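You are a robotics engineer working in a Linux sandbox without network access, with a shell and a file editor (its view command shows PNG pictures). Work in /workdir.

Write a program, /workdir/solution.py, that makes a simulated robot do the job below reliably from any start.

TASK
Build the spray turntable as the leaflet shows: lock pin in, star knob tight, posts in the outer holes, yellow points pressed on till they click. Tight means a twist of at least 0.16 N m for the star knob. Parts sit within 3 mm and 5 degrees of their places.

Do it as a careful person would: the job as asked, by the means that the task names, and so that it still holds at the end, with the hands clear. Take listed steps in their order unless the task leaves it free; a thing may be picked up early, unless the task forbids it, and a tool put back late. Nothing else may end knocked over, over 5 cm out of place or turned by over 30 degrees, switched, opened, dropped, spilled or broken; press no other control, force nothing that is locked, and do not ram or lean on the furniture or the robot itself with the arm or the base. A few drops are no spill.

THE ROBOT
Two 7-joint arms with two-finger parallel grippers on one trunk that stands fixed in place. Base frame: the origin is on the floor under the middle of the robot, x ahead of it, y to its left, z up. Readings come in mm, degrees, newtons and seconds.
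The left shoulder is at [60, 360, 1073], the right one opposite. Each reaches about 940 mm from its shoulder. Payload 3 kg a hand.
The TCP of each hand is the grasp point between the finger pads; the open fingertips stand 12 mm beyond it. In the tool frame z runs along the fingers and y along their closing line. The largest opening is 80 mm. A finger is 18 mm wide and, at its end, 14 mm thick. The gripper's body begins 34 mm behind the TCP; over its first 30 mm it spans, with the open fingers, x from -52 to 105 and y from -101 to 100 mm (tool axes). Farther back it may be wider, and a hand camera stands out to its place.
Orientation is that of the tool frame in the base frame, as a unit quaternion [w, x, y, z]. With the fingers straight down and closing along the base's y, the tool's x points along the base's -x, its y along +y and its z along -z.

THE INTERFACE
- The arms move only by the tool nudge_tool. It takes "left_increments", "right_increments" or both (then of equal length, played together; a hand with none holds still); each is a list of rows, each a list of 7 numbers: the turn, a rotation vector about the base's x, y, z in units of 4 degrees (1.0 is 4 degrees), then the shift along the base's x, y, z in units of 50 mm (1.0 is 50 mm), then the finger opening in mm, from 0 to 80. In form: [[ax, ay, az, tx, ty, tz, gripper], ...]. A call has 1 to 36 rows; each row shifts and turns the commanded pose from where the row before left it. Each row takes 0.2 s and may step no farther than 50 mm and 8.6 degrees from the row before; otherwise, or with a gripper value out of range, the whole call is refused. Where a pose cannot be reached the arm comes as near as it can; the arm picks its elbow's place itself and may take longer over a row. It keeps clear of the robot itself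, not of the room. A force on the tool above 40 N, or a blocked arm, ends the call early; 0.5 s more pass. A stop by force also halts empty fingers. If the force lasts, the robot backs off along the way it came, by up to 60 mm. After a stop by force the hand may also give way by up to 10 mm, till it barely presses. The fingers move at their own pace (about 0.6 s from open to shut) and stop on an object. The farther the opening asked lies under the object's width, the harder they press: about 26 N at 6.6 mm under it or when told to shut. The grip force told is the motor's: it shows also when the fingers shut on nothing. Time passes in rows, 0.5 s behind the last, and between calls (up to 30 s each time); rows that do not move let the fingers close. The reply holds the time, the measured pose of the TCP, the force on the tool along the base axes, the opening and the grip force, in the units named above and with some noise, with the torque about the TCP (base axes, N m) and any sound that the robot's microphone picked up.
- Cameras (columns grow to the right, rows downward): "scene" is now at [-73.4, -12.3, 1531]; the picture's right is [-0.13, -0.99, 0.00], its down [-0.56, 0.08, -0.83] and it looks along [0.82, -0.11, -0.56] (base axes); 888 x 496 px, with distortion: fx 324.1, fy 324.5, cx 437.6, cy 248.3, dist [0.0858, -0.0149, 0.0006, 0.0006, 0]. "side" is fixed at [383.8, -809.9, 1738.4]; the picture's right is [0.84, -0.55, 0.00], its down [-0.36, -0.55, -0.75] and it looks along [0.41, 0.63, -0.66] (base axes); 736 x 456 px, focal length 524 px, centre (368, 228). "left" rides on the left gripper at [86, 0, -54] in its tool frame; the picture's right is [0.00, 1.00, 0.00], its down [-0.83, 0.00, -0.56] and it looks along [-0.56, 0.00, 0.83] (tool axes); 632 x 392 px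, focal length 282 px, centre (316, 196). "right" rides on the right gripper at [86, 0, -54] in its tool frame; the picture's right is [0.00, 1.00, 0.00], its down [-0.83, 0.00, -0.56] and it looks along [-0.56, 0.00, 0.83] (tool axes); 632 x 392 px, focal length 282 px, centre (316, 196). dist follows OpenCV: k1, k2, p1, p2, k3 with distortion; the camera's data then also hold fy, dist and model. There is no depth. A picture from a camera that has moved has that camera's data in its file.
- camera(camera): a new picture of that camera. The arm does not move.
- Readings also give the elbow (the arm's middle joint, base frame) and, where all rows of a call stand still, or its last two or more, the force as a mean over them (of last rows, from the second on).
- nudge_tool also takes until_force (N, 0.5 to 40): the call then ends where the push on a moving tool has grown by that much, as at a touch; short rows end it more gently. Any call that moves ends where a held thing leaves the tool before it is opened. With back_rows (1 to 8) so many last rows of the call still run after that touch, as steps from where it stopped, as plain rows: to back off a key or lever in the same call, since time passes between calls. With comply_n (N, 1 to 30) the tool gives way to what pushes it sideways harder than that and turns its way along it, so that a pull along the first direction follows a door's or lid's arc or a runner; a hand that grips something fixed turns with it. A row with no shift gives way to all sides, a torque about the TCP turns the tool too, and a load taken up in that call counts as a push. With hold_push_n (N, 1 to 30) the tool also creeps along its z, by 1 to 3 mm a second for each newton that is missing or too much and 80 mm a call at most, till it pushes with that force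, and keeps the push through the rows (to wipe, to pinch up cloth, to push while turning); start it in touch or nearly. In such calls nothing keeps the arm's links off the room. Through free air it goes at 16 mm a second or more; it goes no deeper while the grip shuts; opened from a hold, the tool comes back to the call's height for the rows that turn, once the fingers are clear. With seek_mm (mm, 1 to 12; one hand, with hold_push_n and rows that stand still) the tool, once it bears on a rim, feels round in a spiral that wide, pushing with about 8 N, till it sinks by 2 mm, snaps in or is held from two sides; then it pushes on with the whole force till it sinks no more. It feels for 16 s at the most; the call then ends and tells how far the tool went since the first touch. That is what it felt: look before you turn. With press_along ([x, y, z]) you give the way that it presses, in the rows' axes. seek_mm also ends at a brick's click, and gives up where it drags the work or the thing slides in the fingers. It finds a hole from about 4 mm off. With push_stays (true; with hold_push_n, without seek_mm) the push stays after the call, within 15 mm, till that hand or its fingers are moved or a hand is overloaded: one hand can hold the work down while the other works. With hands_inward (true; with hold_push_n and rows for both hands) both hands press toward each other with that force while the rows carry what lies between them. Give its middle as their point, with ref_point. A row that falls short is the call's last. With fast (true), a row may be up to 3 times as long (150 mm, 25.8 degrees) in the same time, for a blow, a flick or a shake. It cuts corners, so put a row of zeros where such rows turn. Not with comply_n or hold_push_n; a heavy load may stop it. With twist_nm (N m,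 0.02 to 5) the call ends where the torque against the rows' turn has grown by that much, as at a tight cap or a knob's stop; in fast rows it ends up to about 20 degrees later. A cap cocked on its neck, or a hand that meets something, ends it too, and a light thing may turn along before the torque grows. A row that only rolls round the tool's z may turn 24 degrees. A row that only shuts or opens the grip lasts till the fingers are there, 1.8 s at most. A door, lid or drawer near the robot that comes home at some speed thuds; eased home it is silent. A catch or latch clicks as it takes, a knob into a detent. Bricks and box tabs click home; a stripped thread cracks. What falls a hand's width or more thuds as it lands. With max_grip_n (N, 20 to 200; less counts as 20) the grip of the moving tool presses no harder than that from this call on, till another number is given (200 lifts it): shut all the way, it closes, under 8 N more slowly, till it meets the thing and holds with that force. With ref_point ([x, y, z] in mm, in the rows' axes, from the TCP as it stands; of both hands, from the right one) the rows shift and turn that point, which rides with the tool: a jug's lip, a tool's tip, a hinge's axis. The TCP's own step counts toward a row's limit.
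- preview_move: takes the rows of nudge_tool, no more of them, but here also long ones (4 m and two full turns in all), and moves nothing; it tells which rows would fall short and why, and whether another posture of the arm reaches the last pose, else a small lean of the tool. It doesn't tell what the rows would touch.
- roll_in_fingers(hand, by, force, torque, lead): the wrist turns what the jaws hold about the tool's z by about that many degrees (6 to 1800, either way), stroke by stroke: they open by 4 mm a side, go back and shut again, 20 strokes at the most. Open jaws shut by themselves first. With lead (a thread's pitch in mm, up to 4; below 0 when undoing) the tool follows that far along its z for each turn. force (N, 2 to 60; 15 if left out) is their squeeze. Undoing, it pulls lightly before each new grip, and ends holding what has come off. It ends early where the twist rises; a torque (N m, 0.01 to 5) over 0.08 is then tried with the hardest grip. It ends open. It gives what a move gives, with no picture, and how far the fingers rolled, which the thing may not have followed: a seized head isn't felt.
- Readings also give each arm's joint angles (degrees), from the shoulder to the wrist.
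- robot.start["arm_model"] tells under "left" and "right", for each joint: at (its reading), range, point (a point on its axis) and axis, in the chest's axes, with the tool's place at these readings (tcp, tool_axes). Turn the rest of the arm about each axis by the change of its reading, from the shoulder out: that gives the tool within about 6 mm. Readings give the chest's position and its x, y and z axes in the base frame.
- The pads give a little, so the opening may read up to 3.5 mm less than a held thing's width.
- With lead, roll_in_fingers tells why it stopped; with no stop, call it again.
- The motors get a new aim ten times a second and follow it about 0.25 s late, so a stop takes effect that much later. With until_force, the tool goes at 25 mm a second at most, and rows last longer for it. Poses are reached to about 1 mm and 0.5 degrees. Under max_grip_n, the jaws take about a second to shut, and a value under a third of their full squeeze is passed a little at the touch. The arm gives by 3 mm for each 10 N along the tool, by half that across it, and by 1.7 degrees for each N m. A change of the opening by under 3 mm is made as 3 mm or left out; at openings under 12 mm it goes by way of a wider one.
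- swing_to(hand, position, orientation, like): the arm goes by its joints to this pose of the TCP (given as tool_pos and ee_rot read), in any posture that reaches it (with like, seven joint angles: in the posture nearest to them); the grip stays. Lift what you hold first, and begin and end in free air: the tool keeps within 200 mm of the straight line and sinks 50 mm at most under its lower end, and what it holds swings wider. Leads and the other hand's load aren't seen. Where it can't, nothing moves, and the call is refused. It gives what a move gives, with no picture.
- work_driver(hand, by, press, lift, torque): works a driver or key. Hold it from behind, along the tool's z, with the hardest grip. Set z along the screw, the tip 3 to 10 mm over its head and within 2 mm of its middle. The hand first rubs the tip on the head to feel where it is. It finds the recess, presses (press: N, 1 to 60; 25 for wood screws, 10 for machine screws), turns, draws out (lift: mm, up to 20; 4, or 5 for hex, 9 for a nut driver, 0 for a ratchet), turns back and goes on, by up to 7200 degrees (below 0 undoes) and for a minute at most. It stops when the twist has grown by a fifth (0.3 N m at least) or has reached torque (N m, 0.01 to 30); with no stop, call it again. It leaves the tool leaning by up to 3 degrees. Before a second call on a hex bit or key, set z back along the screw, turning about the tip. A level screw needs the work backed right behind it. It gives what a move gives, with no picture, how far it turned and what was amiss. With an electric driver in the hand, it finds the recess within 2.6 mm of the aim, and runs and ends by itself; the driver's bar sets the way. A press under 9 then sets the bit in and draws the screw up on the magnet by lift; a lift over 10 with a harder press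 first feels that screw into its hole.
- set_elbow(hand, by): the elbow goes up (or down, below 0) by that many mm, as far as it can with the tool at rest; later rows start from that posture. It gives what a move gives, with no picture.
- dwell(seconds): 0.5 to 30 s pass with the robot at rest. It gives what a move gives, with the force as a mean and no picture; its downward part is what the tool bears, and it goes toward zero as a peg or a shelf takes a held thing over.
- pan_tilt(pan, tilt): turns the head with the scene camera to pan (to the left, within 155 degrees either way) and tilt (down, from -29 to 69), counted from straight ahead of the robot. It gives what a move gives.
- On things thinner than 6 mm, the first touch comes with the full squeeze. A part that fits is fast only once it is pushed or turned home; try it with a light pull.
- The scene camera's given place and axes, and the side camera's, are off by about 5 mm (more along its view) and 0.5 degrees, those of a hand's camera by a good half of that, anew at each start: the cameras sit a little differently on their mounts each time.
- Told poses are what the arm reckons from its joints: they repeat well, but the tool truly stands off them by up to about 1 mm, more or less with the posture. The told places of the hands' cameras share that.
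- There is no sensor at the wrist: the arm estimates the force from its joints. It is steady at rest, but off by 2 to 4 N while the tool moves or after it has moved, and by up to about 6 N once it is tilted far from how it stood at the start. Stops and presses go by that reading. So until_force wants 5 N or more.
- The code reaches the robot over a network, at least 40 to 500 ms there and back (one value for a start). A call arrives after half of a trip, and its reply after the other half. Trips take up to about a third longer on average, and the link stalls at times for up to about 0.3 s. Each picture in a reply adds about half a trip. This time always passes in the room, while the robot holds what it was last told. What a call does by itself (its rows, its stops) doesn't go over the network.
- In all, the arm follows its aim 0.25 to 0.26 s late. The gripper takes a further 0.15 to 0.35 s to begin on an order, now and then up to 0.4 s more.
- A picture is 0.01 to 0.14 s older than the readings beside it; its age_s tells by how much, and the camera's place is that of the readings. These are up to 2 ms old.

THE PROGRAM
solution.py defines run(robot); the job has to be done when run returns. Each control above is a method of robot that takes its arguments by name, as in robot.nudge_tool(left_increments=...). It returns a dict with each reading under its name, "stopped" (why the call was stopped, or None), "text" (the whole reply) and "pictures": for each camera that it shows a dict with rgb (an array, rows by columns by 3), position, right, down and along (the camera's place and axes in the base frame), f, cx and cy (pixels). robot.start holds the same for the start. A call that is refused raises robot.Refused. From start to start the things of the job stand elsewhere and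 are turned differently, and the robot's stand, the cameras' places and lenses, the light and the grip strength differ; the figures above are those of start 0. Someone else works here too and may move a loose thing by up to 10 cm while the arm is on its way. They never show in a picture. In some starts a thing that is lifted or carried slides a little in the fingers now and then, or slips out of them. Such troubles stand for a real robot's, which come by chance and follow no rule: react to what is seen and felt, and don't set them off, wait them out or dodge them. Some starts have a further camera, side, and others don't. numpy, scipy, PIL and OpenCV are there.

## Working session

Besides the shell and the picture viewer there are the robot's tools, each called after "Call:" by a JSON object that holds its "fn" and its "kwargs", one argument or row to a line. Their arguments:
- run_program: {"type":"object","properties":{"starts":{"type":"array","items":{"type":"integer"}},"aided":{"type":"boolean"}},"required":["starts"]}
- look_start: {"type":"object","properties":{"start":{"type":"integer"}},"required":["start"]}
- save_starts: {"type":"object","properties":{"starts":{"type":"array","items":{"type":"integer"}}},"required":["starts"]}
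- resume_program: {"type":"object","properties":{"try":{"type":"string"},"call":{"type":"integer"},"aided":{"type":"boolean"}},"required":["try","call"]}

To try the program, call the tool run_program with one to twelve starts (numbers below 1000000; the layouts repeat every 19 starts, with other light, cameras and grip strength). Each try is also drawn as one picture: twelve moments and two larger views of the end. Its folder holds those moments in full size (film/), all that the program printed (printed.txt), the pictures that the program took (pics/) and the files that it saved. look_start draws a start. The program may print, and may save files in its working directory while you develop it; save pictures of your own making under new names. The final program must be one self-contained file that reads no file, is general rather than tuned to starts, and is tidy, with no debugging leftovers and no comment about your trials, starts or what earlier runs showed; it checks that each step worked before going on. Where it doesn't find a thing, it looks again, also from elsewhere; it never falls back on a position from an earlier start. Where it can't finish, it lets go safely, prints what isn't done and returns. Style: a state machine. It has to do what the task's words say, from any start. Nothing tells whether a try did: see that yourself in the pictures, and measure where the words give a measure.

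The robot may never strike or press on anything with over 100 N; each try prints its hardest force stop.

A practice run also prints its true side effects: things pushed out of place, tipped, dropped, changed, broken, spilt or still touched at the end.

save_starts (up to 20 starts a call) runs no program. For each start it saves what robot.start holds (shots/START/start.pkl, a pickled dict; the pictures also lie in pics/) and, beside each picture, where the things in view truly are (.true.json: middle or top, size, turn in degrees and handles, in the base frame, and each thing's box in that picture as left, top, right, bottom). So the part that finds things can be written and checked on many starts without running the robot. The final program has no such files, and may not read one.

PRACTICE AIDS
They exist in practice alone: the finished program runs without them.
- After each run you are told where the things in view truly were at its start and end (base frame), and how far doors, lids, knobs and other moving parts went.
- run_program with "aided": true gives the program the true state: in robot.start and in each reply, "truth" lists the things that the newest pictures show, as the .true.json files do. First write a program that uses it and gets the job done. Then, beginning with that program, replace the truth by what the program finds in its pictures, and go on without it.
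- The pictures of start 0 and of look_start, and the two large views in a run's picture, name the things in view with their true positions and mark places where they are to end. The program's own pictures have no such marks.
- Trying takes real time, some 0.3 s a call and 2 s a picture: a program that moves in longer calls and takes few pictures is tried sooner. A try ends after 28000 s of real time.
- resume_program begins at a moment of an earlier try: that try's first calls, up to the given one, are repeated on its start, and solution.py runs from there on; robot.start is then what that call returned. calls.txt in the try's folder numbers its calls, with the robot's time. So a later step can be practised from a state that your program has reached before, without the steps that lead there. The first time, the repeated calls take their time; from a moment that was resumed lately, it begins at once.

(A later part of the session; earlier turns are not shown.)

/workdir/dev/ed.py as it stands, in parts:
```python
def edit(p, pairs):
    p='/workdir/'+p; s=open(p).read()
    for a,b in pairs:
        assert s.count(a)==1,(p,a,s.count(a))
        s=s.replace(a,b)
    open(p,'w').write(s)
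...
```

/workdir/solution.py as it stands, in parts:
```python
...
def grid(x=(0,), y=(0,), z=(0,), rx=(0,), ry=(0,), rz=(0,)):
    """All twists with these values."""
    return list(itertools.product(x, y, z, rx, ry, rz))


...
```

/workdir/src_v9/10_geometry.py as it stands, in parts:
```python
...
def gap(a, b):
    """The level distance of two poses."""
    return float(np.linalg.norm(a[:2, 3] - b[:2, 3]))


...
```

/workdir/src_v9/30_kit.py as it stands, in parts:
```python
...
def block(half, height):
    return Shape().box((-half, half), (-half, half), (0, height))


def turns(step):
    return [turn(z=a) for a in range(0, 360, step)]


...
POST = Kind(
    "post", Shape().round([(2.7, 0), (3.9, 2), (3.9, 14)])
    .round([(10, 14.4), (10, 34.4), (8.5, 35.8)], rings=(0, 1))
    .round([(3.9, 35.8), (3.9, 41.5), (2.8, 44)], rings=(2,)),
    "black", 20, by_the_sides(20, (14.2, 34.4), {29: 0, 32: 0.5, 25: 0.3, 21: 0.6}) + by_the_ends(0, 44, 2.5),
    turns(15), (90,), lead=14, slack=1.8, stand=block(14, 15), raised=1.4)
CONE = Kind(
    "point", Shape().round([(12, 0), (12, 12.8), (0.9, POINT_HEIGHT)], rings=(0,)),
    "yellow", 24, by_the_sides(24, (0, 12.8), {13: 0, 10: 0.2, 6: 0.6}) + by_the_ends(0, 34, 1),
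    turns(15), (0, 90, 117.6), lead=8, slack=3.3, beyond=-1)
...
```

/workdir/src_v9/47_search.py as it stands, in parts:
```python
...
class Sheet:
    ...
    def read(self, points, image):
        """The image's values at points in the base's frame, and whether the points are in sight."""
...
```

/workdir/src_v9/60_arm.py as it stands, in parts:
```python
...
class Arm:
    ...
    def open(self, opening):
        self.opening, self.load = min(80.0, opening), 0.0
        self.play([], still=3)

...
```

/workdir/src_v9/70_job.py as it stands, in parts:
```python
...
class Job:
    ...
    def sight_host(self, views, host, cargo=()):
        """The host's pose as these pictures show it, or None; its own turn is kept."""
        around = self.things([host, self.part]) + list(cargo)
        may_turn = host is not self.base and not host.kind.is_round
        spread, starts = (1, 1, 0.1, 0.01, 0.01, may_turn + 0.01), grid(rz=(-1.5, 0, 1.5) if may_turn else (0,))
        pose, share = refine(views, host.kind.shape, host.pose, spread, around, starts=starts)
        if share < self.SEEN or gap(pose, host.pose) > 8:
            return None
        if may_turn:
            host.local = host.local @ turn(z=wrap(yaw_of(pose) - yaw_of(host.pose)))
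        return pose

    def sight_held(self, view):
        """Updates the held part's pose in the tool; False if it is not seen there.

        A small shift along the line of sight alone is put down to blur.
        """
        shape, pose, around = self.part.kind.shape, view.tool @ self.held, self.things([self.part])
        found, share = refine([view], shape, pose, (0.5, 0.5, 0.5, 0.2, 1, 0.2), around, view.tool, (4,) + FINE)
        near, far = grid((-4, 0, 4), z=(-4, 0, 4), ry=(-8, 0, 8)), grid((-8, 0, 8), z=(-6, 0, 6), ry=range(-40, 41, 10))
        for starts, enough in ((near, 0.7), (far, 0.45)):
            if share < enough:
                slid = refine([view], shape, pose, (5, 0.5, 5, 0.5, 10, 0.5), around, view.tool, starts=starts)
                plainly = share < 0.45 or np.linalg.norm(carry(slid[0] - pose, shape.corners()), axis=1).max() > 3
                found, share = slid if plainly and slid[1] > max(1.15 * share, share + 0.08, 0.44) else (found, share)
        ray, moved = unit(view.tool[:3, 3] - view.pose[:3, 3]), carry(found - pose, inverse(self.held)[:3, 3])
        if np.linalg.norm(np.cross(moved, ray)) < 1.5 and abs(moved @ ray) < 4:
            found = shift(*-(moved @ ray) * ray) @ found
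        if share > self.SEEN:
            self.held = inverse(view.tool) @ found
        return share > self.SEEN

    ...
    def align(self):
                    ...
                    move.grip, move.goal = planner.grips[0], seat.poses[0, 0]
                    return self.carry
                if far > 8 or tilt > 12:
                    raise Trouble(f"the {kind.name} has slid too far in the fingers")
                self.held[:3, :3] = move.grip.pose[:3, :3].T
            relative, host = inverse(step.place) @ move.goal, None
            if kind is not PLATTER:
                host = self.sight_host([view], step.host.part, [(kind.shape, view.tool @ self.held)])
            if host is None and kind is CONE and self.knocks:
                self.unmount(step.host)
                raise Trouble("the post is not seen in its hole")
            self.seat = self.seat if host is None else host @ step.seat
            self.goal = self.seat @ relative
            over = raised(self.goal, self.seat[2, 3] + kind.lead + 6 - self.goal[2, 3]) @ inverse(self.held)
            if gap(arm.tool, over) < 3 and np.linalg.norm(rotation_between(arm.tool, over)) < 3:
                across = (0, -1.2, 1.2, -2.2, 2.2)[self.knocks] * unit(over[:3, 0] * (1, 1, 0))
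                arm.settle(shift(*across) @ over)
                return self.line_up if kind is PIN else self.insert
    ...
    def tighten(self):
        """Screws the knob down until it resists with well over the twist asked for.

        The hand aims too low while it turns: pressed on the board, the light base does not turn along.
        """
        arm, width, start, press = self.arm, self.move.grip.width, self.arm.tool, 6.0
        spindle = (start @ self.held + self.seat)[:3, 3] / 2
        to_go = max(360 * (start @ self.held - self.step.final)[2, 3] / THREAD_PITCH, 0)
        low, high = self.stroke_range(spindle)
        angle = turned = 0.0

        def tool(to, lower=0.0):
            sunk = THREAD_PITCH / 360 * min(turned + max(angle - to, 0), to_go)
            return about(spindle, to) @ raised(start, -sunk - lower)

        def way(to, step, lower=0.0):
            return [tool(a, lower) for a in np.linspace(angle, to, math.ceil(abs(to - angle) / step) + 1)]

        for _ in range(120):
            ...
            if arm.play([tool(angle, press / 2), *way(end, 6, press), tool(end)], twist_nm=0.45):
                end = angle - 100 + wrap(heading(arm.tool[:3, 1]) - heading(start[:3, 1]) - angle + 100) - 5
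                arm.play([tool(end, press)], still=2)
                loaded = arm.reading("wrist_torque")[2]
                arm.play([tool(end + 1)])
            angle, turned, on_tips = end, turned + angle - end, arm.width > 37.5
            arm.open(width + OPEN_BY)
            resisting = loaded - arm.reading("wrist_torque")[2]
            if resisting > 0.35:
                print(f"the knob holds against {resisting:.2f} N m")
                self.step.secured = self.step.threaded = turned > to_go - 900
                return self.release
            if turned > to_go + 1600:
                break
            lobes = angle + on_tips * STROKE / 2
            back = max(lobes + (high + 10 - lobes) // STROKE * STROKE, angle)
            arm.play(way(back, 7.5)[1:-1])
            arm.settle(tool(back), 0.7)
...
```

```bash
cd /workdir && cat src/30_kit.py && cat dev/build.py && awk 'length>120 {print FILENAME": "FNR": "$0}' src/*.py; wc -l src/*.py
```

```text
# ----------------------------------------------------------------------------
# The kit. The base's frame lies on the board under the spindle, with the red
# socket at 225 degrees; the parts' frames have z along their holes or axles.
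# ----------------------------------------------------------------------------

DOWN = turn(y=180)
SAME = np.eye(4)
SOCKET = turn(z=225) @ shift(73)
BASE_RADIUS, BASE_TOP, POINT_HEIGHT = 95.0, 16.0, 34.0
THREAD_PITCH, THREAD_START, KNOB_HOME = 1.25, 94.0, 86.0


def base_shape():
    shape = Shape().round([(95, 4), (95, 14.2), (94.4, BASE_TOP)], rings=(2,))
    side = [(11, 16), (11, 40.7), (5.2, 40.7), (3.3, 38), (3.3, 29.5)]
    cheek = side + [(-y, z) for y, z in side[::-1]]
    for angle, xs in itertools.product(range(0, 360, 90), ((50.5, 55.5), (68.5, 73.5))):
        at = turn(z=angle)
        for x in xs:
            shape.loop([(x, y, z) for y, z in cheek], at)
        for y, z in cheek:
            shape.line((xs[0], y, z), (xs[1], y, z), at)
        shape.box(xs, (-11, 11), (16, 29.5), at, False)
        shape.box(xs, (4, 11), (16, 40.7), at, False).box(xs, (-11, -4), (16, 40.7), at, False)
    shape.round([(6, 16), (6, 80)], rings=(0,)).round([(4, 80), (4, 96), (3.2, 97.4)], rings=(2,))
    shape.round([(9, 16), (9, 40.3)], rings=(0, 1), at=SOCKET).ring(4.2, 40.5, SOCKET)
    return shape.loop([(60.7, -23.2, 16.2), (75, -23.2, 16.2), (75, 23.2, 16.2), (60.7, 23.2, 16.2)], turn(z=135))


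def platter_shape():
    shape = Shape().round([(80, 0), (80, 8)], rings=(0, 1)).box((-26, 26), (-26, 26), (8, 18)).ring(11.4, 18)
    for x, y in itertools.product(((13, 26), (-26, -13)), ((10.5, 26), (-26, -10.5))):
        shape.box(x, y, (18, 35.7))
    for at in (turn(z=45), turn(z=225)):
        notch = [(80, -4.4, 8), (67.6, -4.4, 8), (67.6, 4.4, 8), (80, 4.4, 8)]
        for a, b in zip(notch, notch[1:]):
            shape.line(a, b, at)
    return shape


def bar_shape(length, width, holes, notch, web):
    """An arm of the cross; between its halves only the web (from z, to z) is left."""
    shape, half = Shape(), width / 2
    for at in (SAME, turn(z=180)):
        shape.box((notch, length / 2), (-half, half), (0, 18), at, False)
        cut = [(0, web[0]), (notch, web[0]), (notch, 0)] if web[0] else [(0, 0)]
        top = [(notch, 18), (notch, web[1]), (0, web[1])] if web[1] < 18 else [(0, 18)]
        side = cut + [(length / 2, 0), (length / 2, 18)] + top
        for y, (a, b) in itertools.product((-half, half), zip(side, side[1:])):
            shape.line((a[0], y, a[1]), (b[0], y, b[1]), at)
        for x, z in side[1:-1]:
            shape.line((x, -half, z), (x, half, z), at)
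        for x in holes:
            shape.ring(4.2, 18, at @ shift(x)).ring(4.2, 0, at @ shift(x))
    return shape.box((-notch, notch), (-half, half), web, edges=False).ring(6.3, web[1]).ring(6.3, web[0])


def knob_shape():
    shape = Shape().round([(10, 0), (10.8, 1), (11, 14.5)], rings=(1,))
    rim = [toward(a) * (18 + 1.7 * math.cos(math.radians(6 * a))) for a in range(0, 360, 6)]
    for z in (14.5, 26.55):
        shape.loop([p + UP * z for p in rim])
    for angle in (0, 60, 120):
        lobes = [(19.5, -2), (19.5, 2), (14, 7.7), (-14, 7.7), (-19.5, 2), (-19.5, -2), (-14, -7.7), (14, -7.7)]
        shape.prism(lobes, (14.5, 26.55), turn(z=angle))
    return shape


def block(half, height):
    return Shape().box((-half, half), (-half, half), (0, height))


def turns(step):
    return [turn(z=a) for a in range(0, 360, step)]


def both_ways(spins, middle):
    return spins + [spin @ shift(z=middle) @ turn(y=180) @ shift(z=-middle) for spin in spins]


@dataclass
class Hold:
    """A tool may point down the frame's z, tilted about its y, and close along that y on a line of the part."""
    cost: float
    frame: np.ndarray
    width: float
    line: tuple
    tilts: range = range(-140, 141, 10)


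def by_the_sides(width, waist, costs, yaw=0):
    """Holds at several heights, each with its cost, on the waist that reaches from one z to another."""
    return [Hold(cost, shift(z=z) @ turn(z=yaw), width, (waist[0] * UP, waist[1] * UP)) for z, cost in costs.items()]


def by_the_ends(low, high, radius, tilts=range(1)):
    middle = (low + high) / 2
    return [Hold(3, shift(z=middle) @ turn(x=90), high - low, ((0, -radius, middle), (0, radius, middle)), tilts)]


def along_bar(width):
    return [Hold(x / 20 + z / 6 - 4.4, shift(x, 0, z), width, ((x, 0, 0), (x, 0, 18)), range(-40, 41, 10))
            for x in (42, 55, 70) for z in (14, 17)]


@dataclass(eq=False)
class Kind:
    """A sort of part.

    spins turn the part into itself; doubts hardly change its outline. It can lie at its leans.
    lead is the way from its first touch to its seat. The hand aims beyond that seat and may stop by
    slack short of it, or lets it go by drop above it; one that catches does so within that slack.
    It is handed out on a stand, raised. Its tail, from the origin on, lacks its colour.
    """
    name: str
    shape: Shape
    colour: str
    width: float
    holds: list
    spins: list
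    leans: tuple
    lead: float
    beyond: float = 3.0
    slack: float = 2.5
    drop: float = 0.0
    catches: bool = False
    stand: Shape = None
    raised: float = 0.0
    tail: float = 0.0
    doubts: list = field(default_factory=grid)

    def __post_init__(self):
        poses = [turn(x=lean) for lean in self.leans]
        self.rests = [raised(pose, -carry(pose, self.shape.corners())[:, 2].min()) for pose in poses]
        self.middle = (self.shape.corners().min(0) + self.shape.corners().max(0)) / 2
        self.size = np.linalg.norm(self.shape.corners() - self.middle, axis=1).max()
        self.is_round = len(self.spins) > 12


def alike(kind, a, b, distance, degrees):
    """Whether two poses of a part differ by no more than this, apart from turns into itself."""
    cosine = max(np.trace(a[:3, :3].T @ b[:3, :3] @ spin[:3, :3]) - 1 for spin in kind.spins) / 2
    near = np.linalg.norm(carry(a, kind.middle) - carry(b, kind.middle)) <= distance
    return near and cosine >= math.cos(math.radians(degrees))


BASE = Kind("base", base_shape(), "blue", 0, [], [SAME], (0,), lead=0)
ROLLER = Kind(
    "roller", Shape().round([(13.2, -6), (14, -5.2), (14, 5.2), (13.2, 6)], rings=(1, 2))
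    .round([(2.2, -15), (2.85, -14.4), (2.85, 14.4), (2.2, 15)], rings=(0, 3)),
    "white", 28, [Hold(0, turn(y=90), 28, (-5.2 * UP, 5.2 * UP), range(-80, 81, 10))] + by_the_ends(-15, 15, 2),
    both_ways(turns(10), 0), (90, 39.3), lead=23, slack=3, drop=9)
BUSHING = Kind(
    "bushing", Shape().round([(10.3, 0), (10.8, 0.5), (10.8, 39.5), (10.3, 40)], rings=(1, 2))
    .ring(6.1, 40).ring(6.1, 0),
    "bronze", 22, by_the_sides(22, (0.5, 39.5), {40: 0, 35: 0.3, 28: 1, 20: 1.5}) + by_the_ends(0, 40, 10),
    both_ways(turns(15), 20), (0, 90), lead=81, drop=25)
PLATTER = Kind(
    "platter", platter_shape(), "steel", 52,
    [hold for yaw in (0, 90) for hold in by_the_sides(52, (8, 35.7), {22: 0, 25: 0.3}, yaw)],
    turns(180), (0,), lead=51, catches=True, doubts=grid(rz=range(0, 180, 6)))
PIN = Kind(
    "lock pin", Shape().round([(2.2, 0), (3.85, 4), (3.85, 29.8)], rings=(0,))
    .round([(8.9, 29.8), (8.9, 44.2), (7.05, 46)], rings=(0, 2)),
    "red", 18, by_the_sides(18, (30, 44.2), {43: 0, 38: 0.3, 33: 1}),
    turns(15), (100, 90, 180), lead=30, stand=block(14, 31), raised=1.4, tail=30)
LONG_ARM = Kind(
    "long arm", bar_shape(300, 24, (95, 132), 10.5, (0, 9)), "beech", 24, along_bar(24),
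    turns(180), (0, 90, 180), lead=33, drop=12, doubts=grid(x=range(-140, 141, 7)))
SHORT_ARM = Kind(
    "short arm", bar_shape(220, 20, (60, 94), 12.5, (9, 18)), "walnut", 20, along_bar(20),
    turns(180), (0, 90, 180), lead=33, drop=12, doubts=grid(x=range(-49, 50, 7)))
WASHER = Kind(
    "washer", Shape().round([(14.5, 0), (14.7, 0.2), (14.7, 3.8), (14.5, 4)], rings=(1, 2)).ring(4.2, 4).ring(4.2, 0),
    "steel", 30, by_the_sides(30, (0.4, 3.6), {7: 0, 9.7: 1.5}),
    both_ways(turns(15), 2), (0,), lead=15, drop=9, stand=block(8, 7), raised=7)
KNOB = Kind(
    "star knob", knob_shape(), "black", 36,
    by_the_sides(36, (14, 26.8), {23: 0, 20: 0.3, 15: 2}) + by_the_sides(40, (14, 26.8), {20: 6}, 90)
    + [hold for yaw in (0, 30) for hold in by_the_sides(22, (0, 14), {3: 3}, yaw)]
    + by_the_ends(0, 26.8, 9, range(0, 60, 15)),
    turns(60), (0, 62, 90, 180, 105), lead=4, slack=2, doubts=grid(rz=range(0, 60, 15)))
POST = Kind(
    "post", Shape().round([(2.7, 0), (3.9, 2), (3.9, 14)])
    .round([(10, 14.4), (10, 34.4), (8.5, 35.8)], rings=(0, 1))
    .round([(3.9, 35.8), (3.9, 41.5), (2.8, 44)], rings=(2,)),
    "black", 20, by_the_sides(20, (14.2, 34.4), {29: 0, 32: 0.5, 25: 0.3, 21: 0.6}) + by_the_ends(0, 44, 2.5),
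    turns(15), (90,), lead=14, slack=1.8, stand=block(14, 15), raised=1.4)
CONE = Kind(
    "point", Shape().round([(12, 0), (12, 12.8), (0.9, POINT_HEIGHT)], rings=(0,)),
    "yellow", 24, by_the_sides(24, (0, 12.8), {13: 0, 10: 0.2, 6: 0.6}) + by_the_ends(0, 34, 1),
    turns(15), (0, 90, 117.6), lead=8, slack=3.3, beyond=-1)
CHOCKS = block(14, 1.5)
KINDS = (PLATTER, ROLLER, KNOB, POST, CONE, PIN, BUSHING, WASHER, LONG_ARM, SHORT_ARM)


@dataclass(eq=False)
class Part:
    """A thing on the bench; once it is mounted, its pose is counted from its host."""
    kind: Kind
    local: np.ndarray
    host: "Part" = None

    @property
    def pose(self):
        return self.local if self.host is None else self.host.pose @ self.local

    @property
    def middle(self):
        return carry(self.pose, self.kind.middle)


@dataclass(eq=False)
class Step:
    """A picture of the leaflet: a part goes to its seat on the part of an earlier step."""
    name: str
    kind: Kind
    host: "Step"
    seat: np.ndarray
    part: Part = None
    tries: int = 0
    begun: bool = False  # a part has been brought over the seat
    threaded: bool = False  # the knob has been felt to follow its thread
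    secured: bool = False  # the knob is tight, or the point has clicked

    @property
    def place(self):
        return self.host.part.pose @ self.seat

    @property
    def home(self):
        """Where the part ends up on its host; for the knob that is at the end of the thread."""
        return shift(z=KNOB_HOME) if self.kind is KNOB else self.seat

    @property
    def final(self):
        return self.host.part.pose @ self.home

    def holds(self, pose, height):
        """Whether a part in this pose sits in its seat, by no more than the height above it."""
        offset = carry(pose, self.kind.middle) - carry(self.final, self.kind.middle)
        spins_freely = self.kind in (KNOB, PLATTER)
        upright = alike(self.kind, pose, self.final, 99, 31 if spins_freely else 9)
        upright = upright and (lean_of(pose) < 8 or not spins_freely)
        return upright and np.linalg.norm(offset[:2]) < 3.5 and -3 < offset[2] < height


def leaflet_steps(base):
    foot = Step("base", BASE, None, SAME, base)
    platter = Step("platter on the bushing", PLATTER, foot, shift(z=46))
    long_arm = Step("long arm in the hub", LONG_ARM, platter, shift(z=17.5) @ turn(z=90))
    short_arm = Step("short arm in the hub", SHORT_ARM, platter, shift(z=17.5))
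    holes = [(short_arm, 94), (long_arm, 132), (long_arm, -132), (short_arm, -94)]
    posts = [Step(f"post {i + 1} in its outer hole", POST, arm, shift(x, 0, 4)) for i, (arm, x) in enumerate(holes)]
    forks = [turn(z=angle) @ shift(62, 0, 32) @ turn(y=90) for angle in (0, 90, 270, 180)]
    return [
        *(Step(f"roller {i + 1} in its fork", ROLLER, foot, seat) for i, seat in enumerate(forks)),
        Step("bushing on the spindle", BUSHING, foot, shift(z=BASE_TOP)),
        platter,
        Step("lock pin in", PIN, foot, SOCKET @ shift(z=24)),
        long_arm,
        short_arm,
        Step("washer on the spindle", WASHER, foot, shift(z=82)),
        Step("star knob tight", KNOB, foot, shift(z=THREAD_START)),
        *posts,
        *(Step(f"point {i + 1} clicked on", CONE, post, shift(z=36)) for i, post in enumerate(posts)),
    ]
import sys,glob
# build.py final | dev [resume.pkl] [extra.py]
src='\n\n'.join(open(f).read().rstrip('\n')+'\n' for f in sorted(glob.glob('/workdir/src/*.py')))
if sys.argv[1]=='dev':
    res=[a for a in sys.argv[2:] if a.endswith('.pkl')]
    src+="\nRESUME=%r\nSTATES=[n for n in 'find_base find_cameras survey follow_base choose approach grasp carry align line_up insert tighten click set_down release verify inspect recover put_away drag finish'.split() if hasattr(Job,n)]\n"%('/workdir/'+res[0] if res else None)
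    src+=open('/workdir/dev/tail.py').read()
    for a in sys.argv[2:]:
        if a.endswith('.py'): src+='\n'+open(a).read()
open('/workdir/solution.py','w').write(src); compile(src,'solution.py','exec'); print(len(src.splitlines()),'lines')
   109 src/10_geometry.py
   156 src/20_shape.py
   267 src/30_kit.py
    42 src/35_hand.py
   135 src/40_vision.py
   112 src/45_finding.py
   285 src/47_search.py
   150 src/50_room.py
   214 src/55_plan.py
   126 src/60_arm.py
   673 src/70_job.py
  2269 total
```

```bash
cd /workdir && sed -n 1,75p src/70_job.py && sed -n 120,350p src/70_job.py
```

```text
# ----------------------------------------------------------------------------
# The job, as a state machine: each state is a method that returns the next one
# ----------------------------------------------------------------------------

class GiveUp(Exception):
    """The job cannot be finished."""


class Job:
    MOST_TRIES, MOST_KNOCKS, MOST_TROUBLES = 14, 4, 40
    SEEN = 0.28

    def __init__(self, robot):
        self.robot = robot
        self.arms = [Arm(robot, "left"), Arm(robot, "right")]
        self.workers = []  # the arms whose cameras have seen the base
        self.parts, self.stands, self.steps = [], [], leaflet_steps(None)
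        self.arm = self.base = None
        self.bench = None  # the base's pose at the start; the board and the leaflet are counted from it
        self.step = self.part = self.move = None
        self.held = None  # the held part's pose in the tool
        self.seat = self.goal = None  # as the hand's camera last showed them
        self.spot = None  # where trouble last arose
        self.grasps = []  # poses of the tool tried for this step
        self.surveys = self.inspections = self.troubles = self.knocks = self.presses = 0

    def run(self):
        state = self.find_base
        while state:
            try:
                state = state()
            except (Trouble, self.robot.Refused) as trouble:
                print(f"{state.__name__}: {trouble}")
                self.troubles += 1
                if self.troubles > self.MOST_TROUBLES + 3:
                    break
                state = self.finish if self.troubles > self.MOST_TROUBLES or not self.arm else self.recover
            except GiveUp as reason:
                print(f"giving up: {reason}")
                state = self.finish
        left = [step.name for step in self.steps if step.part is None]
        print("not done: " + "; ".join(left) if left else "the turntable is built")

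    # --- what is known of the bench ------------------------------------------

    def things(self, but=()):
        parts = [(part.kind.shape, part.pose) for part in self.parts if part not in but]
        return [(LEAFLET, self.bench)] + self.stands + parts

    def room(self, but=()):
        return Room(self.bench, self.things(but))

    def loose(self, kind):
        return [part for part in self.parts if part.kind is kind and part.host is None]

    def missing(self, kind):
        return sum(step.kind is kind and step.part is None for step in self.steps) - len(self.loose(kind))

    def mount(self, step, part, place):
        """Counts a step as done; place is its seat as seen together with the part."""
        turned = 0 if part.kind.is_round else yaw_of(inverse(place) @ part.pose)
        part.host, part.local, step.part = step.host.part, step.home @ turn(z=turned), part
        self.grasps, self.presses = [], 0
        print(f"done: {step.name}")

    def unmount(self, step):
        """Counts a step, and those that rest on it, as not done; their parts have to be found again."""
        for undone in [other for other in self.steps if other.host is step and other.part] + [step]:
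            self.parts.remove(undone.part)
            undone.part = None

    def is_screwed_on(self, part):
        return part is not None and part.kind is KNOB and any(step.threaded for step in self.steps)

    def sight_host(self, views, host, cargo=()):

    def planner_in_hand(self):
        """A planner for the held part, with the grip as it is now."""
        grip = Grip(inverse(self.held), self.move.grip.width)
        return Planner([self.arm], self.room([self.part]), self.part.kind, [grip])

    # --- ways of the arms ----------------------------------------------------

    def park(self, arm):
        spot = arm.reach.shoulder + (330, 0.2 * arm.reach.shoulder[1], 240)
        pose = shift(*spot) @ leaning(heading(spot - arm.reach.shoulder), (0, 0))
        if gap(arm.aim, pose) > 30 and self.base:
            arm.travel(self.room(), pose)
        elif gap(arm.aim, pose) > 30:
            arm.glide(raised(pose, max(arm.aim[2, 3] - pose[2, 3], 0)), 30.0)
        if arm.is_wound_up():
            arm.unwind()

    def look_at(self, arm, target, yaw, distance, opening=80):
        if arm.is_wound_up():
            self.park(arm)
        room = self.room()
        pose, _ = viewpoints(arm.reach, room, target, yaw, distance)
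        arm.travel(room, pose, opening)
        arm.play([], still=1)
        return arm.look()

    def look_around(self, target, yaws, distance):
        """Pictures of a point from these yaws, counted from the bench's, by the arm that has it easiest."""
        self.use(min(self.workers, key=lambda arm: self.strain_of_look(arm, target, distance) - (arm is self.arm) / 2))
        return [self.look_at(self.arm, target, yaw_of(self.bench) + yaw, distance) for yaw in yaws]

    def strain_of_look(self, arm, target, distance):
        return viewpoints(arm.reach, self.room(), target, heading(target - arm.reach.shoulder), distance)[1]

    def use(self, arm):
        """Makes way for an arm."""
        if arm is not self.arm:
            self.park(self.arms[1 - self.arms.index(arm)])
            self.arm = arm
        if arm.is_wound_up():
            self.park(arm)

    # --- states: finding -----------------------------------------------------

    def find_base(self):
        def pictures():
            yield self.robot.start["pictures"]
            for arm in self.arms:
                self.park(arm)
            for pan, tilt in itertools.product((0, -40, 40, -80, 80), (35, 55)):
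                self.robot.pan_tilt(pan=pan, tilt=tilt)
                yield self.robot.camera(camera="scene")["pictures"]

        for some in pictures():
            pose = spot_base([View(picture) for picture in some.values()])
            if pose is not None:
                self.base, self.bench = Part(BASE, pose), pose
                self.parts, self.steps = [self.base], leaflet_steps(self.base)
                return self.find_cameras
        raise GiveUp("the blue base is nowhere in view")

    def find_cameras(self):
        """Finds how the hands' cameras sit and where exactly the base is; an arm that is too far off stays parked."""
        for arm, sway in itertools.product(self.arms[::-1], (0, 20, -20)):
            target = carry(self.base.pose, 25 * UP)
            easiest = min(self.strain_of_look(other, target, 230) for other in self.arms)
            if arm.mount is not None or self.strain_of_look(arm, target, 230) > easiest + 2.5:
                continue
            self.use(arm)
            out = heading(target - arm.reach.shoulder) + sway
            plan = ((0, 320, 80), (65, 240, 80), (0, 230, 30), (-65, 240, 55))
            shots = [(self.look_at(arm, target, out + yaw, far, opening), arm.width) for yaw, far, opening in plan]
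            mount, pose, share = calibrate(shots, self.base.pose)
            if share > self.SEEN + 0.05:
                seen_before = any(other.mount is not None for other in self.arms)
                self.base.local, arm.mount = blend(pose, self.base.pose, 0.5 * seen_before), mount
            elif (pose := spot_base([view for view, _ in shots])) is not None:
                self.base.local = pose
            self.bench = self.base.pose
        self.workers = [arm for arm in self.arms if arm.mount is not None]
        if not self.workers:
            raise GiveUp("the hands' cameras do not show the base")
        return self.survey

    def survey(self):
        """Looks for the loose parts: round the spot of the last trouble, and without one or often, all over."""
        sway = (0, 25, -25, 45, -45)[self.surveys % 5]
        self.surveys += 1
        spot, self.spot, self.part = self.spot, None, None
        views = [] if spot is None else self.look_around(spot, (sway / 2 - 55, sway / 2, sway / 2 + 55), 250)
        for side in (1, -1) if spot is None or self.step.tries % 4 == 3 else ():
            spots = [(50, 320, -20), (-30, 310, 0), (0, 230, 25)] + [(0, 70, -30), (-40, 70, 40)] * (self.surveys > 1)
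            for x, y, yaw in spots:
                views += self.look_around(carry(self.bench, (x, y * side, 10)), [yaw * side + sway], 280)
        if self.surveys > 1 and self.pushed_base(views) is not None:
            self.follow_base()
        self.recognise(views)
        lost = any(self.missing(kind) for kind in KINDS)
        return self.survey if lost and (spot is not None or self.surveys == 1) else self.choose

    def follow_base(self):
        """Looks whether the base has been pushed or turned on the board."""
        pose = self.pushed_base(self.look_around(self.base.middle, (-50, 0, 50), 270))
        self.base.local = self.base.pose if pose is None else pose
        return self.choose

    def recognise(self, views):
        """Brings the list of loose parts up to date."""
        before = [part for part in self.parts if part is not self.base and part.host is None]
        search = Search(views, self.bench, self.things(before))
        for part in before:
            in_doubt = search.shows(part.middle) and not self.is_screwed_on(part)
            found = search.confirm(part.kind, part.pose) if in_doubt else Find(1.0, part.pose)
            if found:
                search.accept(part.kind, found)
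                part.local = found.pose
            else:
                self.parts.remove(part)
        for kind in KINDS:
            for step in self.steps:
                if step.kind is kind and step.begun and step.part is None and step.host.part and self.missing(kind):
                    self.note(kind, search.at_seat(kind, step.final))
            self.note(kind, search.find(kind, self.missing(kind)))

    def note(self, kind, finds):
        for found in finds:
            self.parts.append(Part(kind, found.pose))
            stand = raised(found.pose, -kind.raised)
            if found.on_stand and all(gap(stand, other) > 15 for _, other in self.stands):
                self.stands.append((kind.stand, stand))
            if kind is ROLLER and self.surveys == 1:
                self.stands.append((CHOCKS, shift(*found.pose[:2, 3], self.bench[2, 3])))

    def choose(self):
        """Takes the next step of the leaflet and plans a move for it; of like parts, one that fell goes first."""
        self.part = self.held = None
        self.step = first = next((step for step in self.steps if step.part is None), None)
        if first is None:
            return self.inspect
        first.tries, self.knocks = first.tries + 1, 0
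        if first.tries > self.MOST_TRIES:
            raise GiveUp(f"{first.name} did not work in {self.MOST_TRIES} tries")
        steps = [step for step in self.steps if step.kind is first.kind and step.part is None]
        parts = self.loose(first.kind)
        planners = {part: Planner(self.workers, self.room([part]), part.kind, tried=self.grasps) for part in parts}
        for step, part in itertools.product(steps, parts):
            to_secure = step.kind in (KNOB, CONE) and not step.secured
            if not to_secure and step.holds(part.pose, 2.5):
                self.mount(step, part, step.final)
                return self.choose
            if step.kind is CONE and step.holds(part.pose, 4.5):
                self.step, self.part = step, part
                return self.click
            if step.kind is KNOB and step.holds(part.pose, 11):
                seat = planners[part].seat(step, np.inf, part.pose)
                self.step, self.part, self.move = step, part, planners[part].cheapest(seat, [seat])
                return self.approach if self.move.arm else self.survey
        fallen = [part for part in parts if self.has_fallen(part)]
        choices = [(fallen, steps), (parts, steps[:1]), (parts, steps[1:])]
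        for (some, seats), limit in itertools.product(choices, (7, 14, 200)):
            for part in some if seats else ():
                move = planners[part].to_seat(part.pose, seats, limit)
                if move.arm:
                    self.step, self.part, self.move, limit = move.step or first, part, move, move.cost
            if self.part:
                return self.approach
        self.part = parts[first.tries % len(parts)] if parts else None
        return self.drag if parts else self.survey

    def has_fallen(self, part):
        upright = abs(part.pose[2, 2]) < 0.2 if part.kind is ROLLER else part.pose[2, 2] > 0.98
        return not upright or gap(part.pose, self.base.pose) < BASE_RADIUS + 60

    # --- states: bringing a part to its seat -----------------------------------

    def approach(self):
        """Looks at the part once more from just above it."""
        arm, part, move = self.move.arm, self.part, self.move
        self.use(arm)
        part.local, self.seat = move.source, self.step.place
        tool, opening = part.pose @ move.grip.pose, move.grip.width + OPEN_BY
        if self.room([part]).lift(tool, hand_points(opening, 1, 2.5))[0] > 0:
            opening = move.grip.width + LET_GO_BY
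        if move.step and part.kind is PLATTER:
            arm.travel(self.room(), raised(move.goal @ move.grip.pose, part.kind.lead + 10), opening)
            host = self.sight_host([arm.look()], self.base, [(part.kind.shape, part.pose)])
            self.seat = self.seat if host is None else host @ self.step.seat
        arm.travel(self.room(), raised(tool, LOOK_FROM), opening)
        views, around = [arm.look()], self.things([part])
        if self.is_screwed_on(part):
            pose, _ = refine(views, KNOB.shape, part.pose, (0.5, 0.5, 1, 0.01, 0.01, 9), around, starts=KNOB.doubts)
        elif merged(around).hides(views[0].pose[:3, 3], carry(part.pose, part.kind.shape.skin(0, 5))).mean() > 0.6:
            pose = part.pose
        else:
            pose, share = refine(views, part.kind.shape, part.pose, LEVEL, around, starts=grid((-3, 0, 3), (-3, 0, 3)))
            if share < self.SEEN + (0.07 if self.step.tries < 3 else -0.03):
                raise Trouble(f"the {part.kind.name} is not where it was")
        part.local = pose
        return self.grasp

    def grasp(self):
        arm, part = self.arm, self.part
        tool = part.pose @ self.move.grip.pose
        self.grasps.append(tool)
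        between_fingers = UP - tool[2, 1] * tool[:3, 1]
        arm.settle(shift(*between_fingers * (arm.aim[2, 3] - tool[2, 3])) @ tool, 0.7)
        for force in (9, 12):
            if not arm.glide(raised(tool, 0.5), 4.0, until_force=force):
                break
        if arm.tool[2, 3] - tool[2, 3] > 3.5:
            raise Trouble("the fingers met something on the way down")
        arm.settle(raised(tool, max(arm.aim[2, 3] - tool[2, 3] - 0.5, 0)), 0.5)
        leeway, self.step.threaded = 3 * self.is_screwed_on(part), False
        arm.shut(self.move.grip.width, leeway)
        self.held = inverse(self.move.grip.pose)
        return self.tighten if part.kind is KNOB and self.step.holds(part.pose, 11) else self.carry

    def carry(self):
        """Keeps the part higher than any loose one is tall: they may not all be where they were seen."""
        arm, shape = self.arm, self.part.kind.shape

        def aloft(tool):
            lowest = carry(tool @ self.held, shape.corners())[:, 2].min()
            return raised(tool, max(self.bench[2, 3] + TALLEST - lowest, 0))

        arm.glide(raised(arm.aim, 12), 4.0)
        arm.travel(self.room([self.part]), aloft(self.move.goal @ inverse(self.held)),
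                   cargo=carry(self.held, shape.skin(10, 6)), start=aloft(arm.aim))
        return self.align if self.move.step else self.set_down
```

```bash
cd /workdir && sed -n 400,462p src/70_job.py && sed -n 523,673p src/70_job.py
```

```text
        def tool(angle, height):
            return shift(*carry(about(spindle, angle), socket) - socket + height * UP) @ home

        arm.settle(tool(off + (0, 1.5, -1.5, 3, -3)[self.knocks], PIN.lead + 6))
        for force in (8, 11):
            if not arm.lower(home[2, 3] + dip, force):
                break
        if arm.tool[2, 3] - home[2, 3] > dip + 3:
            arm.seek(5)
        short = arm.tool[2, 3] - home[2, 3]
        if short > dip + 3:
            return self.miss(short)
        platter.local = turn(z=-wrap(yaw_of(platter.local), 180)) @ platter.local
        if short > dip - 6:
            arm.glide(raised(arm.aim, dip - short), 3.0)
            arm.play([tool(angle, dip) for angle in np.linspace(off, 0, int(abs(off) / 1.5) + 2)[1:]])
            arm.settle(tool(0, dip), 0.5)
        return self.insert

    def insert(self):
        """Lowers the part until it touches; where that is too early, feels for the way in."""
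        arm, kind = self.arm, self.part.kind
        home = self.goal @ inverse(self.held)
        drop = self.goal[2, 3] - self.seat[2, 3]
        for force, beyond in ((8, kind.beyond), (13, kind.beyond + 2)):
            arm.lower(home[2, 3] - beyond * (drop < 0.5), force)
            short = arm.tool[2, 3] - home[2, 3]
            if short < kind.slack or abs(short + drop - kind.lead) < 2.5:
                break
        if (short > kind.slack or kind.catches) and "snap" not in arm.sounds:
            arm.seek(4 + (self.knocks > 1) if short > kind.slack else 2)
        self.step.secured = kind is CONE and "snap" in arm.sounds
        if self.step.secured:
            return self.release
        self.sight_held(arm.look())
        short = (arm.tool @ self.held)[2, 3] - self.goal[2, 3]
        if short > kind.slack + 1 and short + drop > kind.drop + 1:
            return self.miss(short + drop)
        if kind.catches:
            arm.settle(raised(home, arm.tool[2, 3] - home[2, 3]), 0.6)
        return self.tighten if kind is KNOB else self.release

    def miss(self, short):
        """Lifts a part that stopped short of its seat, for another try."""
        arm, kind = self.arm, self.part.kind
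        print(f"the {kind.name} stopped {short:.1f} mm short of its seat")
        arm.glide(raised(arm.aim, max(kind.lead + 10 - short, 5)), 5.0)
        self.knocks += 1
        if self.knocks > self.MOST_KNOCKS:
            raise Trouble(f"the {kind.name} does not go home")
        return self.align

    def stroke_range(self, spindle):
        """The angles, counted from where the hand is, between which it can turn about the spindle."""
        arm, room = self.arm, self.room([self.part])
        angles = np.arange(-180, 121, 10)
        tools = np.array([about(spindle, angle) @ arm.tool for angle in angles])
        spare = crowding(room, tools, self.move.grip.width + OPEN_BY - LET_GO_BY, LET_GO_BY)
        hard = angles[arm.reach.strain(tools, room) + spare >= OUT_OF_REACH]
        low, high = hard[hard < 0].max(initial=-190) + 10, hard[hard > 0].min(initial=130) - 10
        high = high // STROKE * STROKE
        return max(-STROKE * max(-low // STROKE, 1), high - 180), high

                break
        arm.glide(raised(tool, 12), 2.5)
        arm.open(CONE.width + LET_GO_BY)
        self.presses += firm
        self.step.secured = "snap" in arm.sounds or self.presses > 1
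        if not firm and not self.step.secured:
            raise Trouble("the point is not felt under the finger")
        return self.verify

    def set_down(self):
        arm = self.arm
        planned = self.held
        self.sight_held(arm.look())
        tool = self.move.goal @ inverse(self.held)
        if self.room([self.part]).lift(tool, hand_points(round(arm.width), 0, 3))[0] > 0:
            tool = self.move.goal @ inverse(planned)
        arm.settle(raised(tool, max(arm.aim[2, 3] - tool[2, 3], 14)), 0.6)
        for force in (7, 11):
            arm.lower(tool[2, 3] - 4, force)
            if arm.tool[2, 3] < tool[2, 3] + 4:
                break
        self.move.goal = arm.tool @ self.held
        return self.release

    def release(self):
        """Takes the push off before it lets go, so that nothing springs back."""
        arm, part = self.arm, self.part
        part.local = self.move.goal
        if arm.load:
            arm.glide(raised(arm.aim, max(arm.tool[2, 3] - arm.aim[2, 3], 0)), 1.2, still=1)
            arm.open(self.move.grip.width + LET_GO_BY)
        self.held = None
        arm.glide(raised(arm.aim, 15), 5.0)
        arm.glide(raised(arm.aim, LOOK_FROM - 20), still=2)
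        if self.move.step:
            return self.verify
        self.spot = part.middle
        return self.survey

    def verify(self):
        """Checks in a picture that the part sits in its seat."""
        part, step = self.part, self.step
        views = [self.arm.look()]
        host = self.sight_host(views, step.host.part, [(part.kind.shape, step.final)])
        place = step.final if host is None else host @ step.home
        around = [(shape, place @ inverse(step.final) @ pose) for shape, pose in self.things([part])]
        starts = grid(rz=range(-28, 29, 4) if part.kind in (KNOB, PLATTER) else (0,))
        pose, share = refine(views, part.kind.shape, place, (0.3, 0.3, 2, 1, 1, 3), around, place, starts=starts)
        part.local = step.final @ inverse(place) @ pose
        seen = share > self.SEEN + 0.07
        if part.kind is CONE and not step.secured and seen and step.holds(part.pose, 4.5):
            return self.click
        home = seen and step.holds(part.pose, 2.5) or self.is_screwed_on(part)
        if not home or part.kind in (KNOB, CONE) and not step.secured:
            self.parts.remove(part)
            raise Trouble(f"the {part.kind.name} is not seen to be home")
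        self.mount(step, part, step.final)
        return self.follow_base if part.kind is KNOB else self.choose

    # --- states: trouble and the end -------------------------------------------

    def recover(self):
        """Frees the hand after trouble, and has the bench looked at again."""
        arm, part = self.arm, self.part
        on_thread = part is not None and part.kind is KNOB and self.held is not None and self.step.holds(
            arm.tool @ self.held, 9)
        if arm.load and not on_thread:
            return self.put_away
        if part is not None:
            self.spot = part.middle if self.held is None else arm.tool[:3, 3]
            self.spot = np.r_[self.spot[:2], self.bench[2, 3] + 20]
            if part in self.parts and not self.is_screwed_on(part):
                self.parts.remove(part)
        self.part = self.held = None
        if arm.opening == 0:
            arm.open(arm.width + LET_GO_BY)
        rises = [raised(arm.aim, rise) for rise in (40, 25, 10)]
        strains = arm.reach.strain(rises, self.room(), 713)
        arm.glide(rises[np.maximum(strains, OUT_OF_REACH).argmin()], 6.0, until_force=15)
        return self.survey if self.workers else self.find_cameras

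    def put_away(self):
        """Plans to lay a held part back or on the board; if the way to such a spot has just failed, right here."""
        arm, kind, move, planner = self.arm, self.part.kind, self.move, self.planner_in_hand()
        now, back = arm.tool @ self.held, self.grasps[-1] @ self.held
        as_it_is = shift(*-now[:3, 3]) @ now
        as_it_is = raised(as_it_is, -carry(as_it_is, kind.shape.corners())[:, 2].min())
        if move.step is None:
            move.goal = shift(*now[:2, 3], self.bench[2, 3]) @ as_it_is
            return self.set_down
        as_it_was = alike(kind, back, self.part.pose, 6, 5) and not self.has_fallen(self.part)
        options = [(0, self.part.pose) if as_it_was else (OUT_OF_REACH + 20, back)]
        for penalty, rests in ((0, kind.rests[:1]), (8, [as_it_is]), (16, [raised(as_it_is, 6)])):
            for place in () if as_it_was else free_places(planner.room, kind, rests):
                station = planner.station(place, np.inf, LET_GO_BY)
                options.append((station.costs[0, 0] + penalty, station.poses[0, 0]))
        move.step, move.goal = None, min(options, key=lambda option: option[0])[1]
        return self.carry

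    def drag(self):
        """Draws a part that no grasp suits into the open, under the tips of the shut fingers."""
        part, room = self.part, self.room()
        arm, start, end = Planner(self.workers, self.room([part]), part.kind, tried=self.grasps).drag(part.pose)
        print(f"no grasp suits the {part.kind.name} as it lies")
        self.spot = part.middle
        self.parts.remove(part)
        if arm:
            self.use(arm)
            self.grasps.append(start)
            arm.travel(room, raised(start, 7) @ shift(z=-WAY_IN), 0)
            arm.settle(raised(start, 7) @ shift(z=-WAY_IN), 1.0)
            if not arm.glide(raised(start, 7), 4.0, until_force=12):
                arm.settle(raised(start, 7), 0.7)
                arm.glide(raised(start, -4), 1.0, until_force=6)
                arm.glide(raised(end, arm.aim[2, 3] - end[2, 3] - 1.5), 3.0, until_force=15)
                arm.glide(raised(arm.aim, 8), 3.0)
            arm.glide(arm.aim @ shift(z=-WAY_IN), 6.0)
        return self.survey

    def inspect(self):
        """Looks the finished turntable over; a point that is not in its seat is looked for and put on again."""
        self.inspections += 1
        views = self.look_around(carry(self.base.pose, 90 * UP), (-50, 0, 50), 290)

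        def in_place(step):
            around, starts = self.things([step.part]), grid((-4, 0, 4), (-4, 0, 4))
            pose, share = refine(views, step.kind.shape, step.final, (2, 2, 1, 1, 1, 1), around, starts=starts)
            return share > self.SEEN and alike(step.kind, pose, step.final, 9, 8)

        for step in self.steps if self.inspections < 3 else ():
            if step.kind is CONE and not in_place(step):
                print(f"{step.name}: it is not seen there any more")
                self.unmount(step)
                if not in_place(step.host):
                    self.unmount(step.host)
                return self.survey
        return self.finish

    def finish(self):
        """Lets go of anything still held, on whatever lies under it, and draws the hands back."""
        for arm in self.arms:
            if arm.load:
                arm.load = 0.0
                arm.glide(raised(arm.aim, self.bench[2, 3] - arm.aim[2, 3]), 3.0, until_force=8)
            if arm.opening == 0:
                arm.open(arm.width + LET_GO_BY)
            self.park(arm)


def run(robot):
    Job(robot).run()
```

```bash
cd /workdir && cp -r src src_v10 && python3 - <<'EOF'
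exec(open('dev/ed.py').read())
edit('src/30_kit.py',[("turns(15), (90,), lead=14, slack=1.8, stand=block(14, 15), raised=1.4)","turns(15), (90,), lead=14, slack=3.3, beyond=-1.5, stand=block(14, 15), raised=1.4)")])
edit('src/70_job.py',[
("        angle = turned = 0.0\n","        angle = turned = firm = 0.0\n"),
("            if resisting > 0.35:\n","            firm += resisting > 0.35\n            if resisting > 0.55 or firm > 2:\n"),
("        if share < self.SEEN or gap(pose, host.pose) > 8:\n","        if share < self.SEEN + 0.1 * (host.kind is POST) or gap(pose, host.pose) > 8:\n"),
("            if host is None and kind is CONE and self.knocks:\n","            if host is None and kind is CONE:\n"),
])
EOF
grep -n "sight_host" src/*.py; sed -n 1,126p src/60_arm.py
```

```text
src/70_job.py:75:    def sight_host(self, views, host, cargo=()):
src/70_job.py:306:            host = self.sight_host([arm.look()], self.base, [(part.kind.shape, part.pose)])
src/70_job.py:374:                host = self.sight_host([view], step.host.part, [(kind.shape, view.tool @ self.held)])
src/70_job.py:567:        host = self.sight_host(views, step.host.part, [(part.kind.shape, step.final)])
# ----------------------------------------------------------------------------
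# An arm
# ----------------------------------------------------------------------------

class Trouble(Exception):
    """Something did not work; the text says what was seen or felt."""


def between(start, end, step, degrees=8.0):
    """The poses after start on the straight way to end."""
    length, angle = np.linalg.norm(end[:3, 3] - start[:3, 3]), np.linalg.norm(rotation_between(start, end))
    count = math.ceil(max(length / step, angle / degrees, 1e-6))
    return [blend(start, end, (i + 1) / count) for i in range(count)]


class Arm:
    def __init__(self, robot, name):
        self.robot, self.name, self.readings = robot, name, robot.start
        self.reach = Reach(robot.start["arm_model"][name], np.array(robot.start["chest position"], float))
        self.aim = self.tool
        self.opening = min(80.0, self.width)
        self.mount = None
        self.load = 0.0  # the width of what is held
        self.sounds = ""  # what was heard since the fingers last shut

    def reading(self, key):
        return np.array(self.readings[f"{self.name}_{key}"], float)

    @property
    def tool(self):
        pose = shift(*self.reading("tool_pos"))
        pose[:3, :3] = Rotation.from_quat(np.roll(self.reading("ee_rot"), -1)).as_matrix()
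        return pose

    @property
    def width(self):
        return float(self.reading("width"))

    def play(self, poses, still=0, **options):
        """Runs through the poses; returns why it stopped early, or None. Unasked stops are trouble."""
        poses = [self.aim, *poses]
        poses += poses[-1:] * still
        for first in range(0, len(poses) - 1, 36):
            some = poses[first:first + 37]
            rows = [np.r_[rotation_between(a, b) / 4, (b - a)[:3, 3] / 50, self.opening].tolist()
                    for a, b in zip(some, some[1:])]
            self.readings = self.robot.nudge_tool(**{f"{self.name}_increments": rows}, **options)
            stop = self.readings["stopped"]
            self.sounds += "".join(line for line in self.readings["text"].splitlines() if line.startswith("heard"))
            self.aim = self.tool if stop or "hold_push_n" in options else some[-1]
            if self.load and (self.width < self.load - 6 or "left the tool" in (stop or "")):
                self.load = 0.0
                raise Trouble("the part has left the fingers")
            if stop and not options:
                raise Trouble(stop)
            if stop:
                return stop
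        return None

    def glide(self, pose, step=15.0, still=0, **options):
        return self.play(between(self.aim, pose, step), still, **options)

    def settle(self, pose, tolerance=0.35):
        """Goes to a pose and takes out what the arm lags behind it."""
        self.glide(pose, still=1)
        for _ in range(4):
            miss, angle = pose[:3, 3] - self.tool[:3, 3], rotation_between(self.tool, pose)
            if np.linalg.norm(miss * (1, 1, 0.6)) < tolerance and np.linalg.norm(angle) < 0.6:
                return
            if np.linalg.norm(miss) > 20 or np.linalg.norm(angle) > 7:
                break
            self.aim = blend(pose, self.tool, 0.6 if np.linalg.norm(miss) < 3 else 1.0)
            self.play([pose], still=1)
        if np.linalg.norm(pose[:3, 3] - self.tool[:3, 3]) > 2:
            self.aim = self.tool
            raise Trouble(f"the {self.name} arm did not reach its pose")

    def travel(self, room, end, opening=None, cargo=np.zeros((0, 3)), start=None):
        """Rises, and crosses to the lowest clear pose at or above the end."""
        opening = self.opening if opening is None else opening
        openings = {round(width / 4) * 4 for width in (self.width, self.width if self.load else opening)}
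        points = np.vstack([hand_points(width, 8, 10) for width in openings] + [cargo])
        way = route(room, self.reach, self.aim if start is None else start, end, points)
        self.glide(way[0], 12.0)
        self.opening = opening
        way = list(way[:-1:2]) + [way[-1]]
        landing = [b[2, 3] < min(a[2, 3] - 8, way[-1][2, 3] + 50) for a, b in zip(way, way[1:])]
        self.play([pose for a, b, slowly in zip(way, way[1:], landing)
                   for pose in between(a, b, 13.0 if slowly else 36.0, 8.4)], still=1)
        if np.linalg.norm((self.tool - self.aim)[:3, 3]) > 4:
            self.settle(way[-1], 2.0)

    def lower(self, level, force):
        """Goes straight down to a height of the tool, or to a touch."""
        return self.glide(raised(self.aim, level - self.aim[2, 3]), 1.6, until_force=force)

    def seek(self, width):
        """Presses down and feels round for a way in."""
        self.play([], still=3, hold_push_n=10, seek_mm=width, press_along=[0, 0, -1])

    def is_wound_up(self):
        return np.abs(self.reading("joint angles")[[0, 2, 4]]).max() > 115

    def unwind(self):
        """Takes the middle posture for the pose that the tool has; this needs free air."""
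        self.readings = self.robot.swing_to(hand=self.name, position=self.reading("tool_pos").tolist(),
                                            orientation=self.reading("ee_rot").tolist(), like=[0, 0, 0, 90, 0, 90, 0])
        self.aim = self.tool

    def open(self, opening):
        self.opening, self.load = min(80.0, opening), 0.0
        self.play([], still=3)

    def shut(self, expected, leeway=0.0):
        """Grips; it is trouble if the fingers stop far from the expected width."""
        self.opening, self.sounds = 0.0, ""
        self.play([], still=4)
        if not expected - 4 - leeway < self.width < expected + 2.5 + leeway:
            raise Trouble(f"the fingers stopped at {self.width:.1f} mm, not at {expected:.0f}")
        self.load = self.width

    def look(self):
        view = View(self.robot.camera(camera=self.name)["pictures"][self.name], self.mount)
        view.tool = view.told @ inverse(CAMERA)
        view.blind.add(fingers_shape(self.width - 1, tips=10), inverse(view.pose) @ view.tool, edges=False)
        return view
```

```bash
cd /workdir && python3 - <<'EOF'
exec(open('dev/ed.py').read())
edit('src/70_job.py',[
("    def sight_host(self, views, host, cargo=()):\n","    def sight_host(self, views, host, cargo=(), margin=0.0):\n"),
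("        if share < self.SEEN + 0.1 * (host.kind is POST) or gap(pose, host.pose) > 8:\n","        if share < self.SEEN + margin or gap(pose, host.pose) > 8:\n"),
("                host = self.sight_host([view], step.host.part, [(kind.shape, view.tool @ self.held)])\n",
 "                cargo = [(kind.shape, view.tool @ self.held)]\n                host = self.sight_host([view], step.host.part, cargo, 0.1 * (kind is CONE))\n"),
("        near, far = grid((-4, 0, 4), z=(-4, 0, 4), ry=(-8, 0, 8)), grid((-8, 0, 8), z=(-6, 0, 6), ry=range(-40, 41, 10))\n",
 "        near = grid((-4, 0, 4), z=(-4, 0, 4), ry=(-8, 0, 8))\n        far = grid((-8, 0, 8), z=(-6, 0, 6), ry=range(-40, 41, 10))\n"),
])
EOF
python3 dev/build.py final; awk 'length>120 {print FILENAME": "FNR": "$0}' solution.py; python3 -m pyflakes solution.py 2>/dev/null; sed -n 1,30p solution.py; diff <(cat src_v10/*.py) <(cat src/*.py)
```

```text
2286 lines
import functools
import itertools
import math
from dataclasses import dataclass, field

import cv2
import numpy as np
from scipy.spatial.transform import Rotation

# ----------------------------------------------------------------------------
# Poses (4 x 4, mm and degrees)
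# ----------------------------------------------------------------------------

UP = np.array([0.0, 0.0, 1.0])


def unit(v):
    v = np.asarray(v, float)
    return v / (np.linalg.norm(v, axis=-1, keepdims=True) + 1e-12)


def wrap(angle, period=360.0):
    return (angle + period / 2) % period - period / 2


def heading(v):
    return math.degrees(math.atan2(v[1], v[0]))


def toward(angle):
453c453
<     turns(15), (90,), lead=14, slack=1.8, stand=block(14, 15), raised=1.4)
---
>     turns(15), (90,), lead=14, slack=3.3, beyond=-1.5, stand=block(14, 15), raised=1.4)
1671c1671
<     def sight_host(self, views, host, cargo=()):
---
>     def sight_host(self, views, host, cargo=(), margin=0.0):
1677c1677
<         if share < self.SEEN or gap(pose, host.pose) > 8:
---
>         if share < self.SEEN + margin or gap(pose, host.pose) > 8:
1690c1690,1691
<         near, far = grid((-4, 0, 4), z=(-4, 0, 4), ry=(-8, 0, 8)), grid((-8, 0, 8), z=(-6, 0, 6), ry=range(-40, 41, 10))
---
>         near = grid((-4, 0, 4), z=(-4, 0, 4), ry=(-8, 0, 8))
>         far = grid((-8, 0, 8), z=(-6, 0, 6), ry=range(-40, 41, 10))
1970,1971c1971,1973
<                 host = self.sight_host([view], step.host.part, [(kind.shape, view.tool @ self.held)])
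<             if host is None and kind is CONE and self.knocks:
---
>                 cargo = [(kind.shape, view.tool @ self.held)]
>                 host = self.sight_host([view], step.host.part, cargo, 0.1 * (kind is CONE))
>             if host is None and kind is CONE:
2068c2070
<         angle = turned = 0.0
---
>         angle = turned = firm = 0.0
2087c2089,2090
<             if resisting > 0.35:
---
>             firm += resisting > 0.35
>             if resisting > 0.55 or firm > 2:
```

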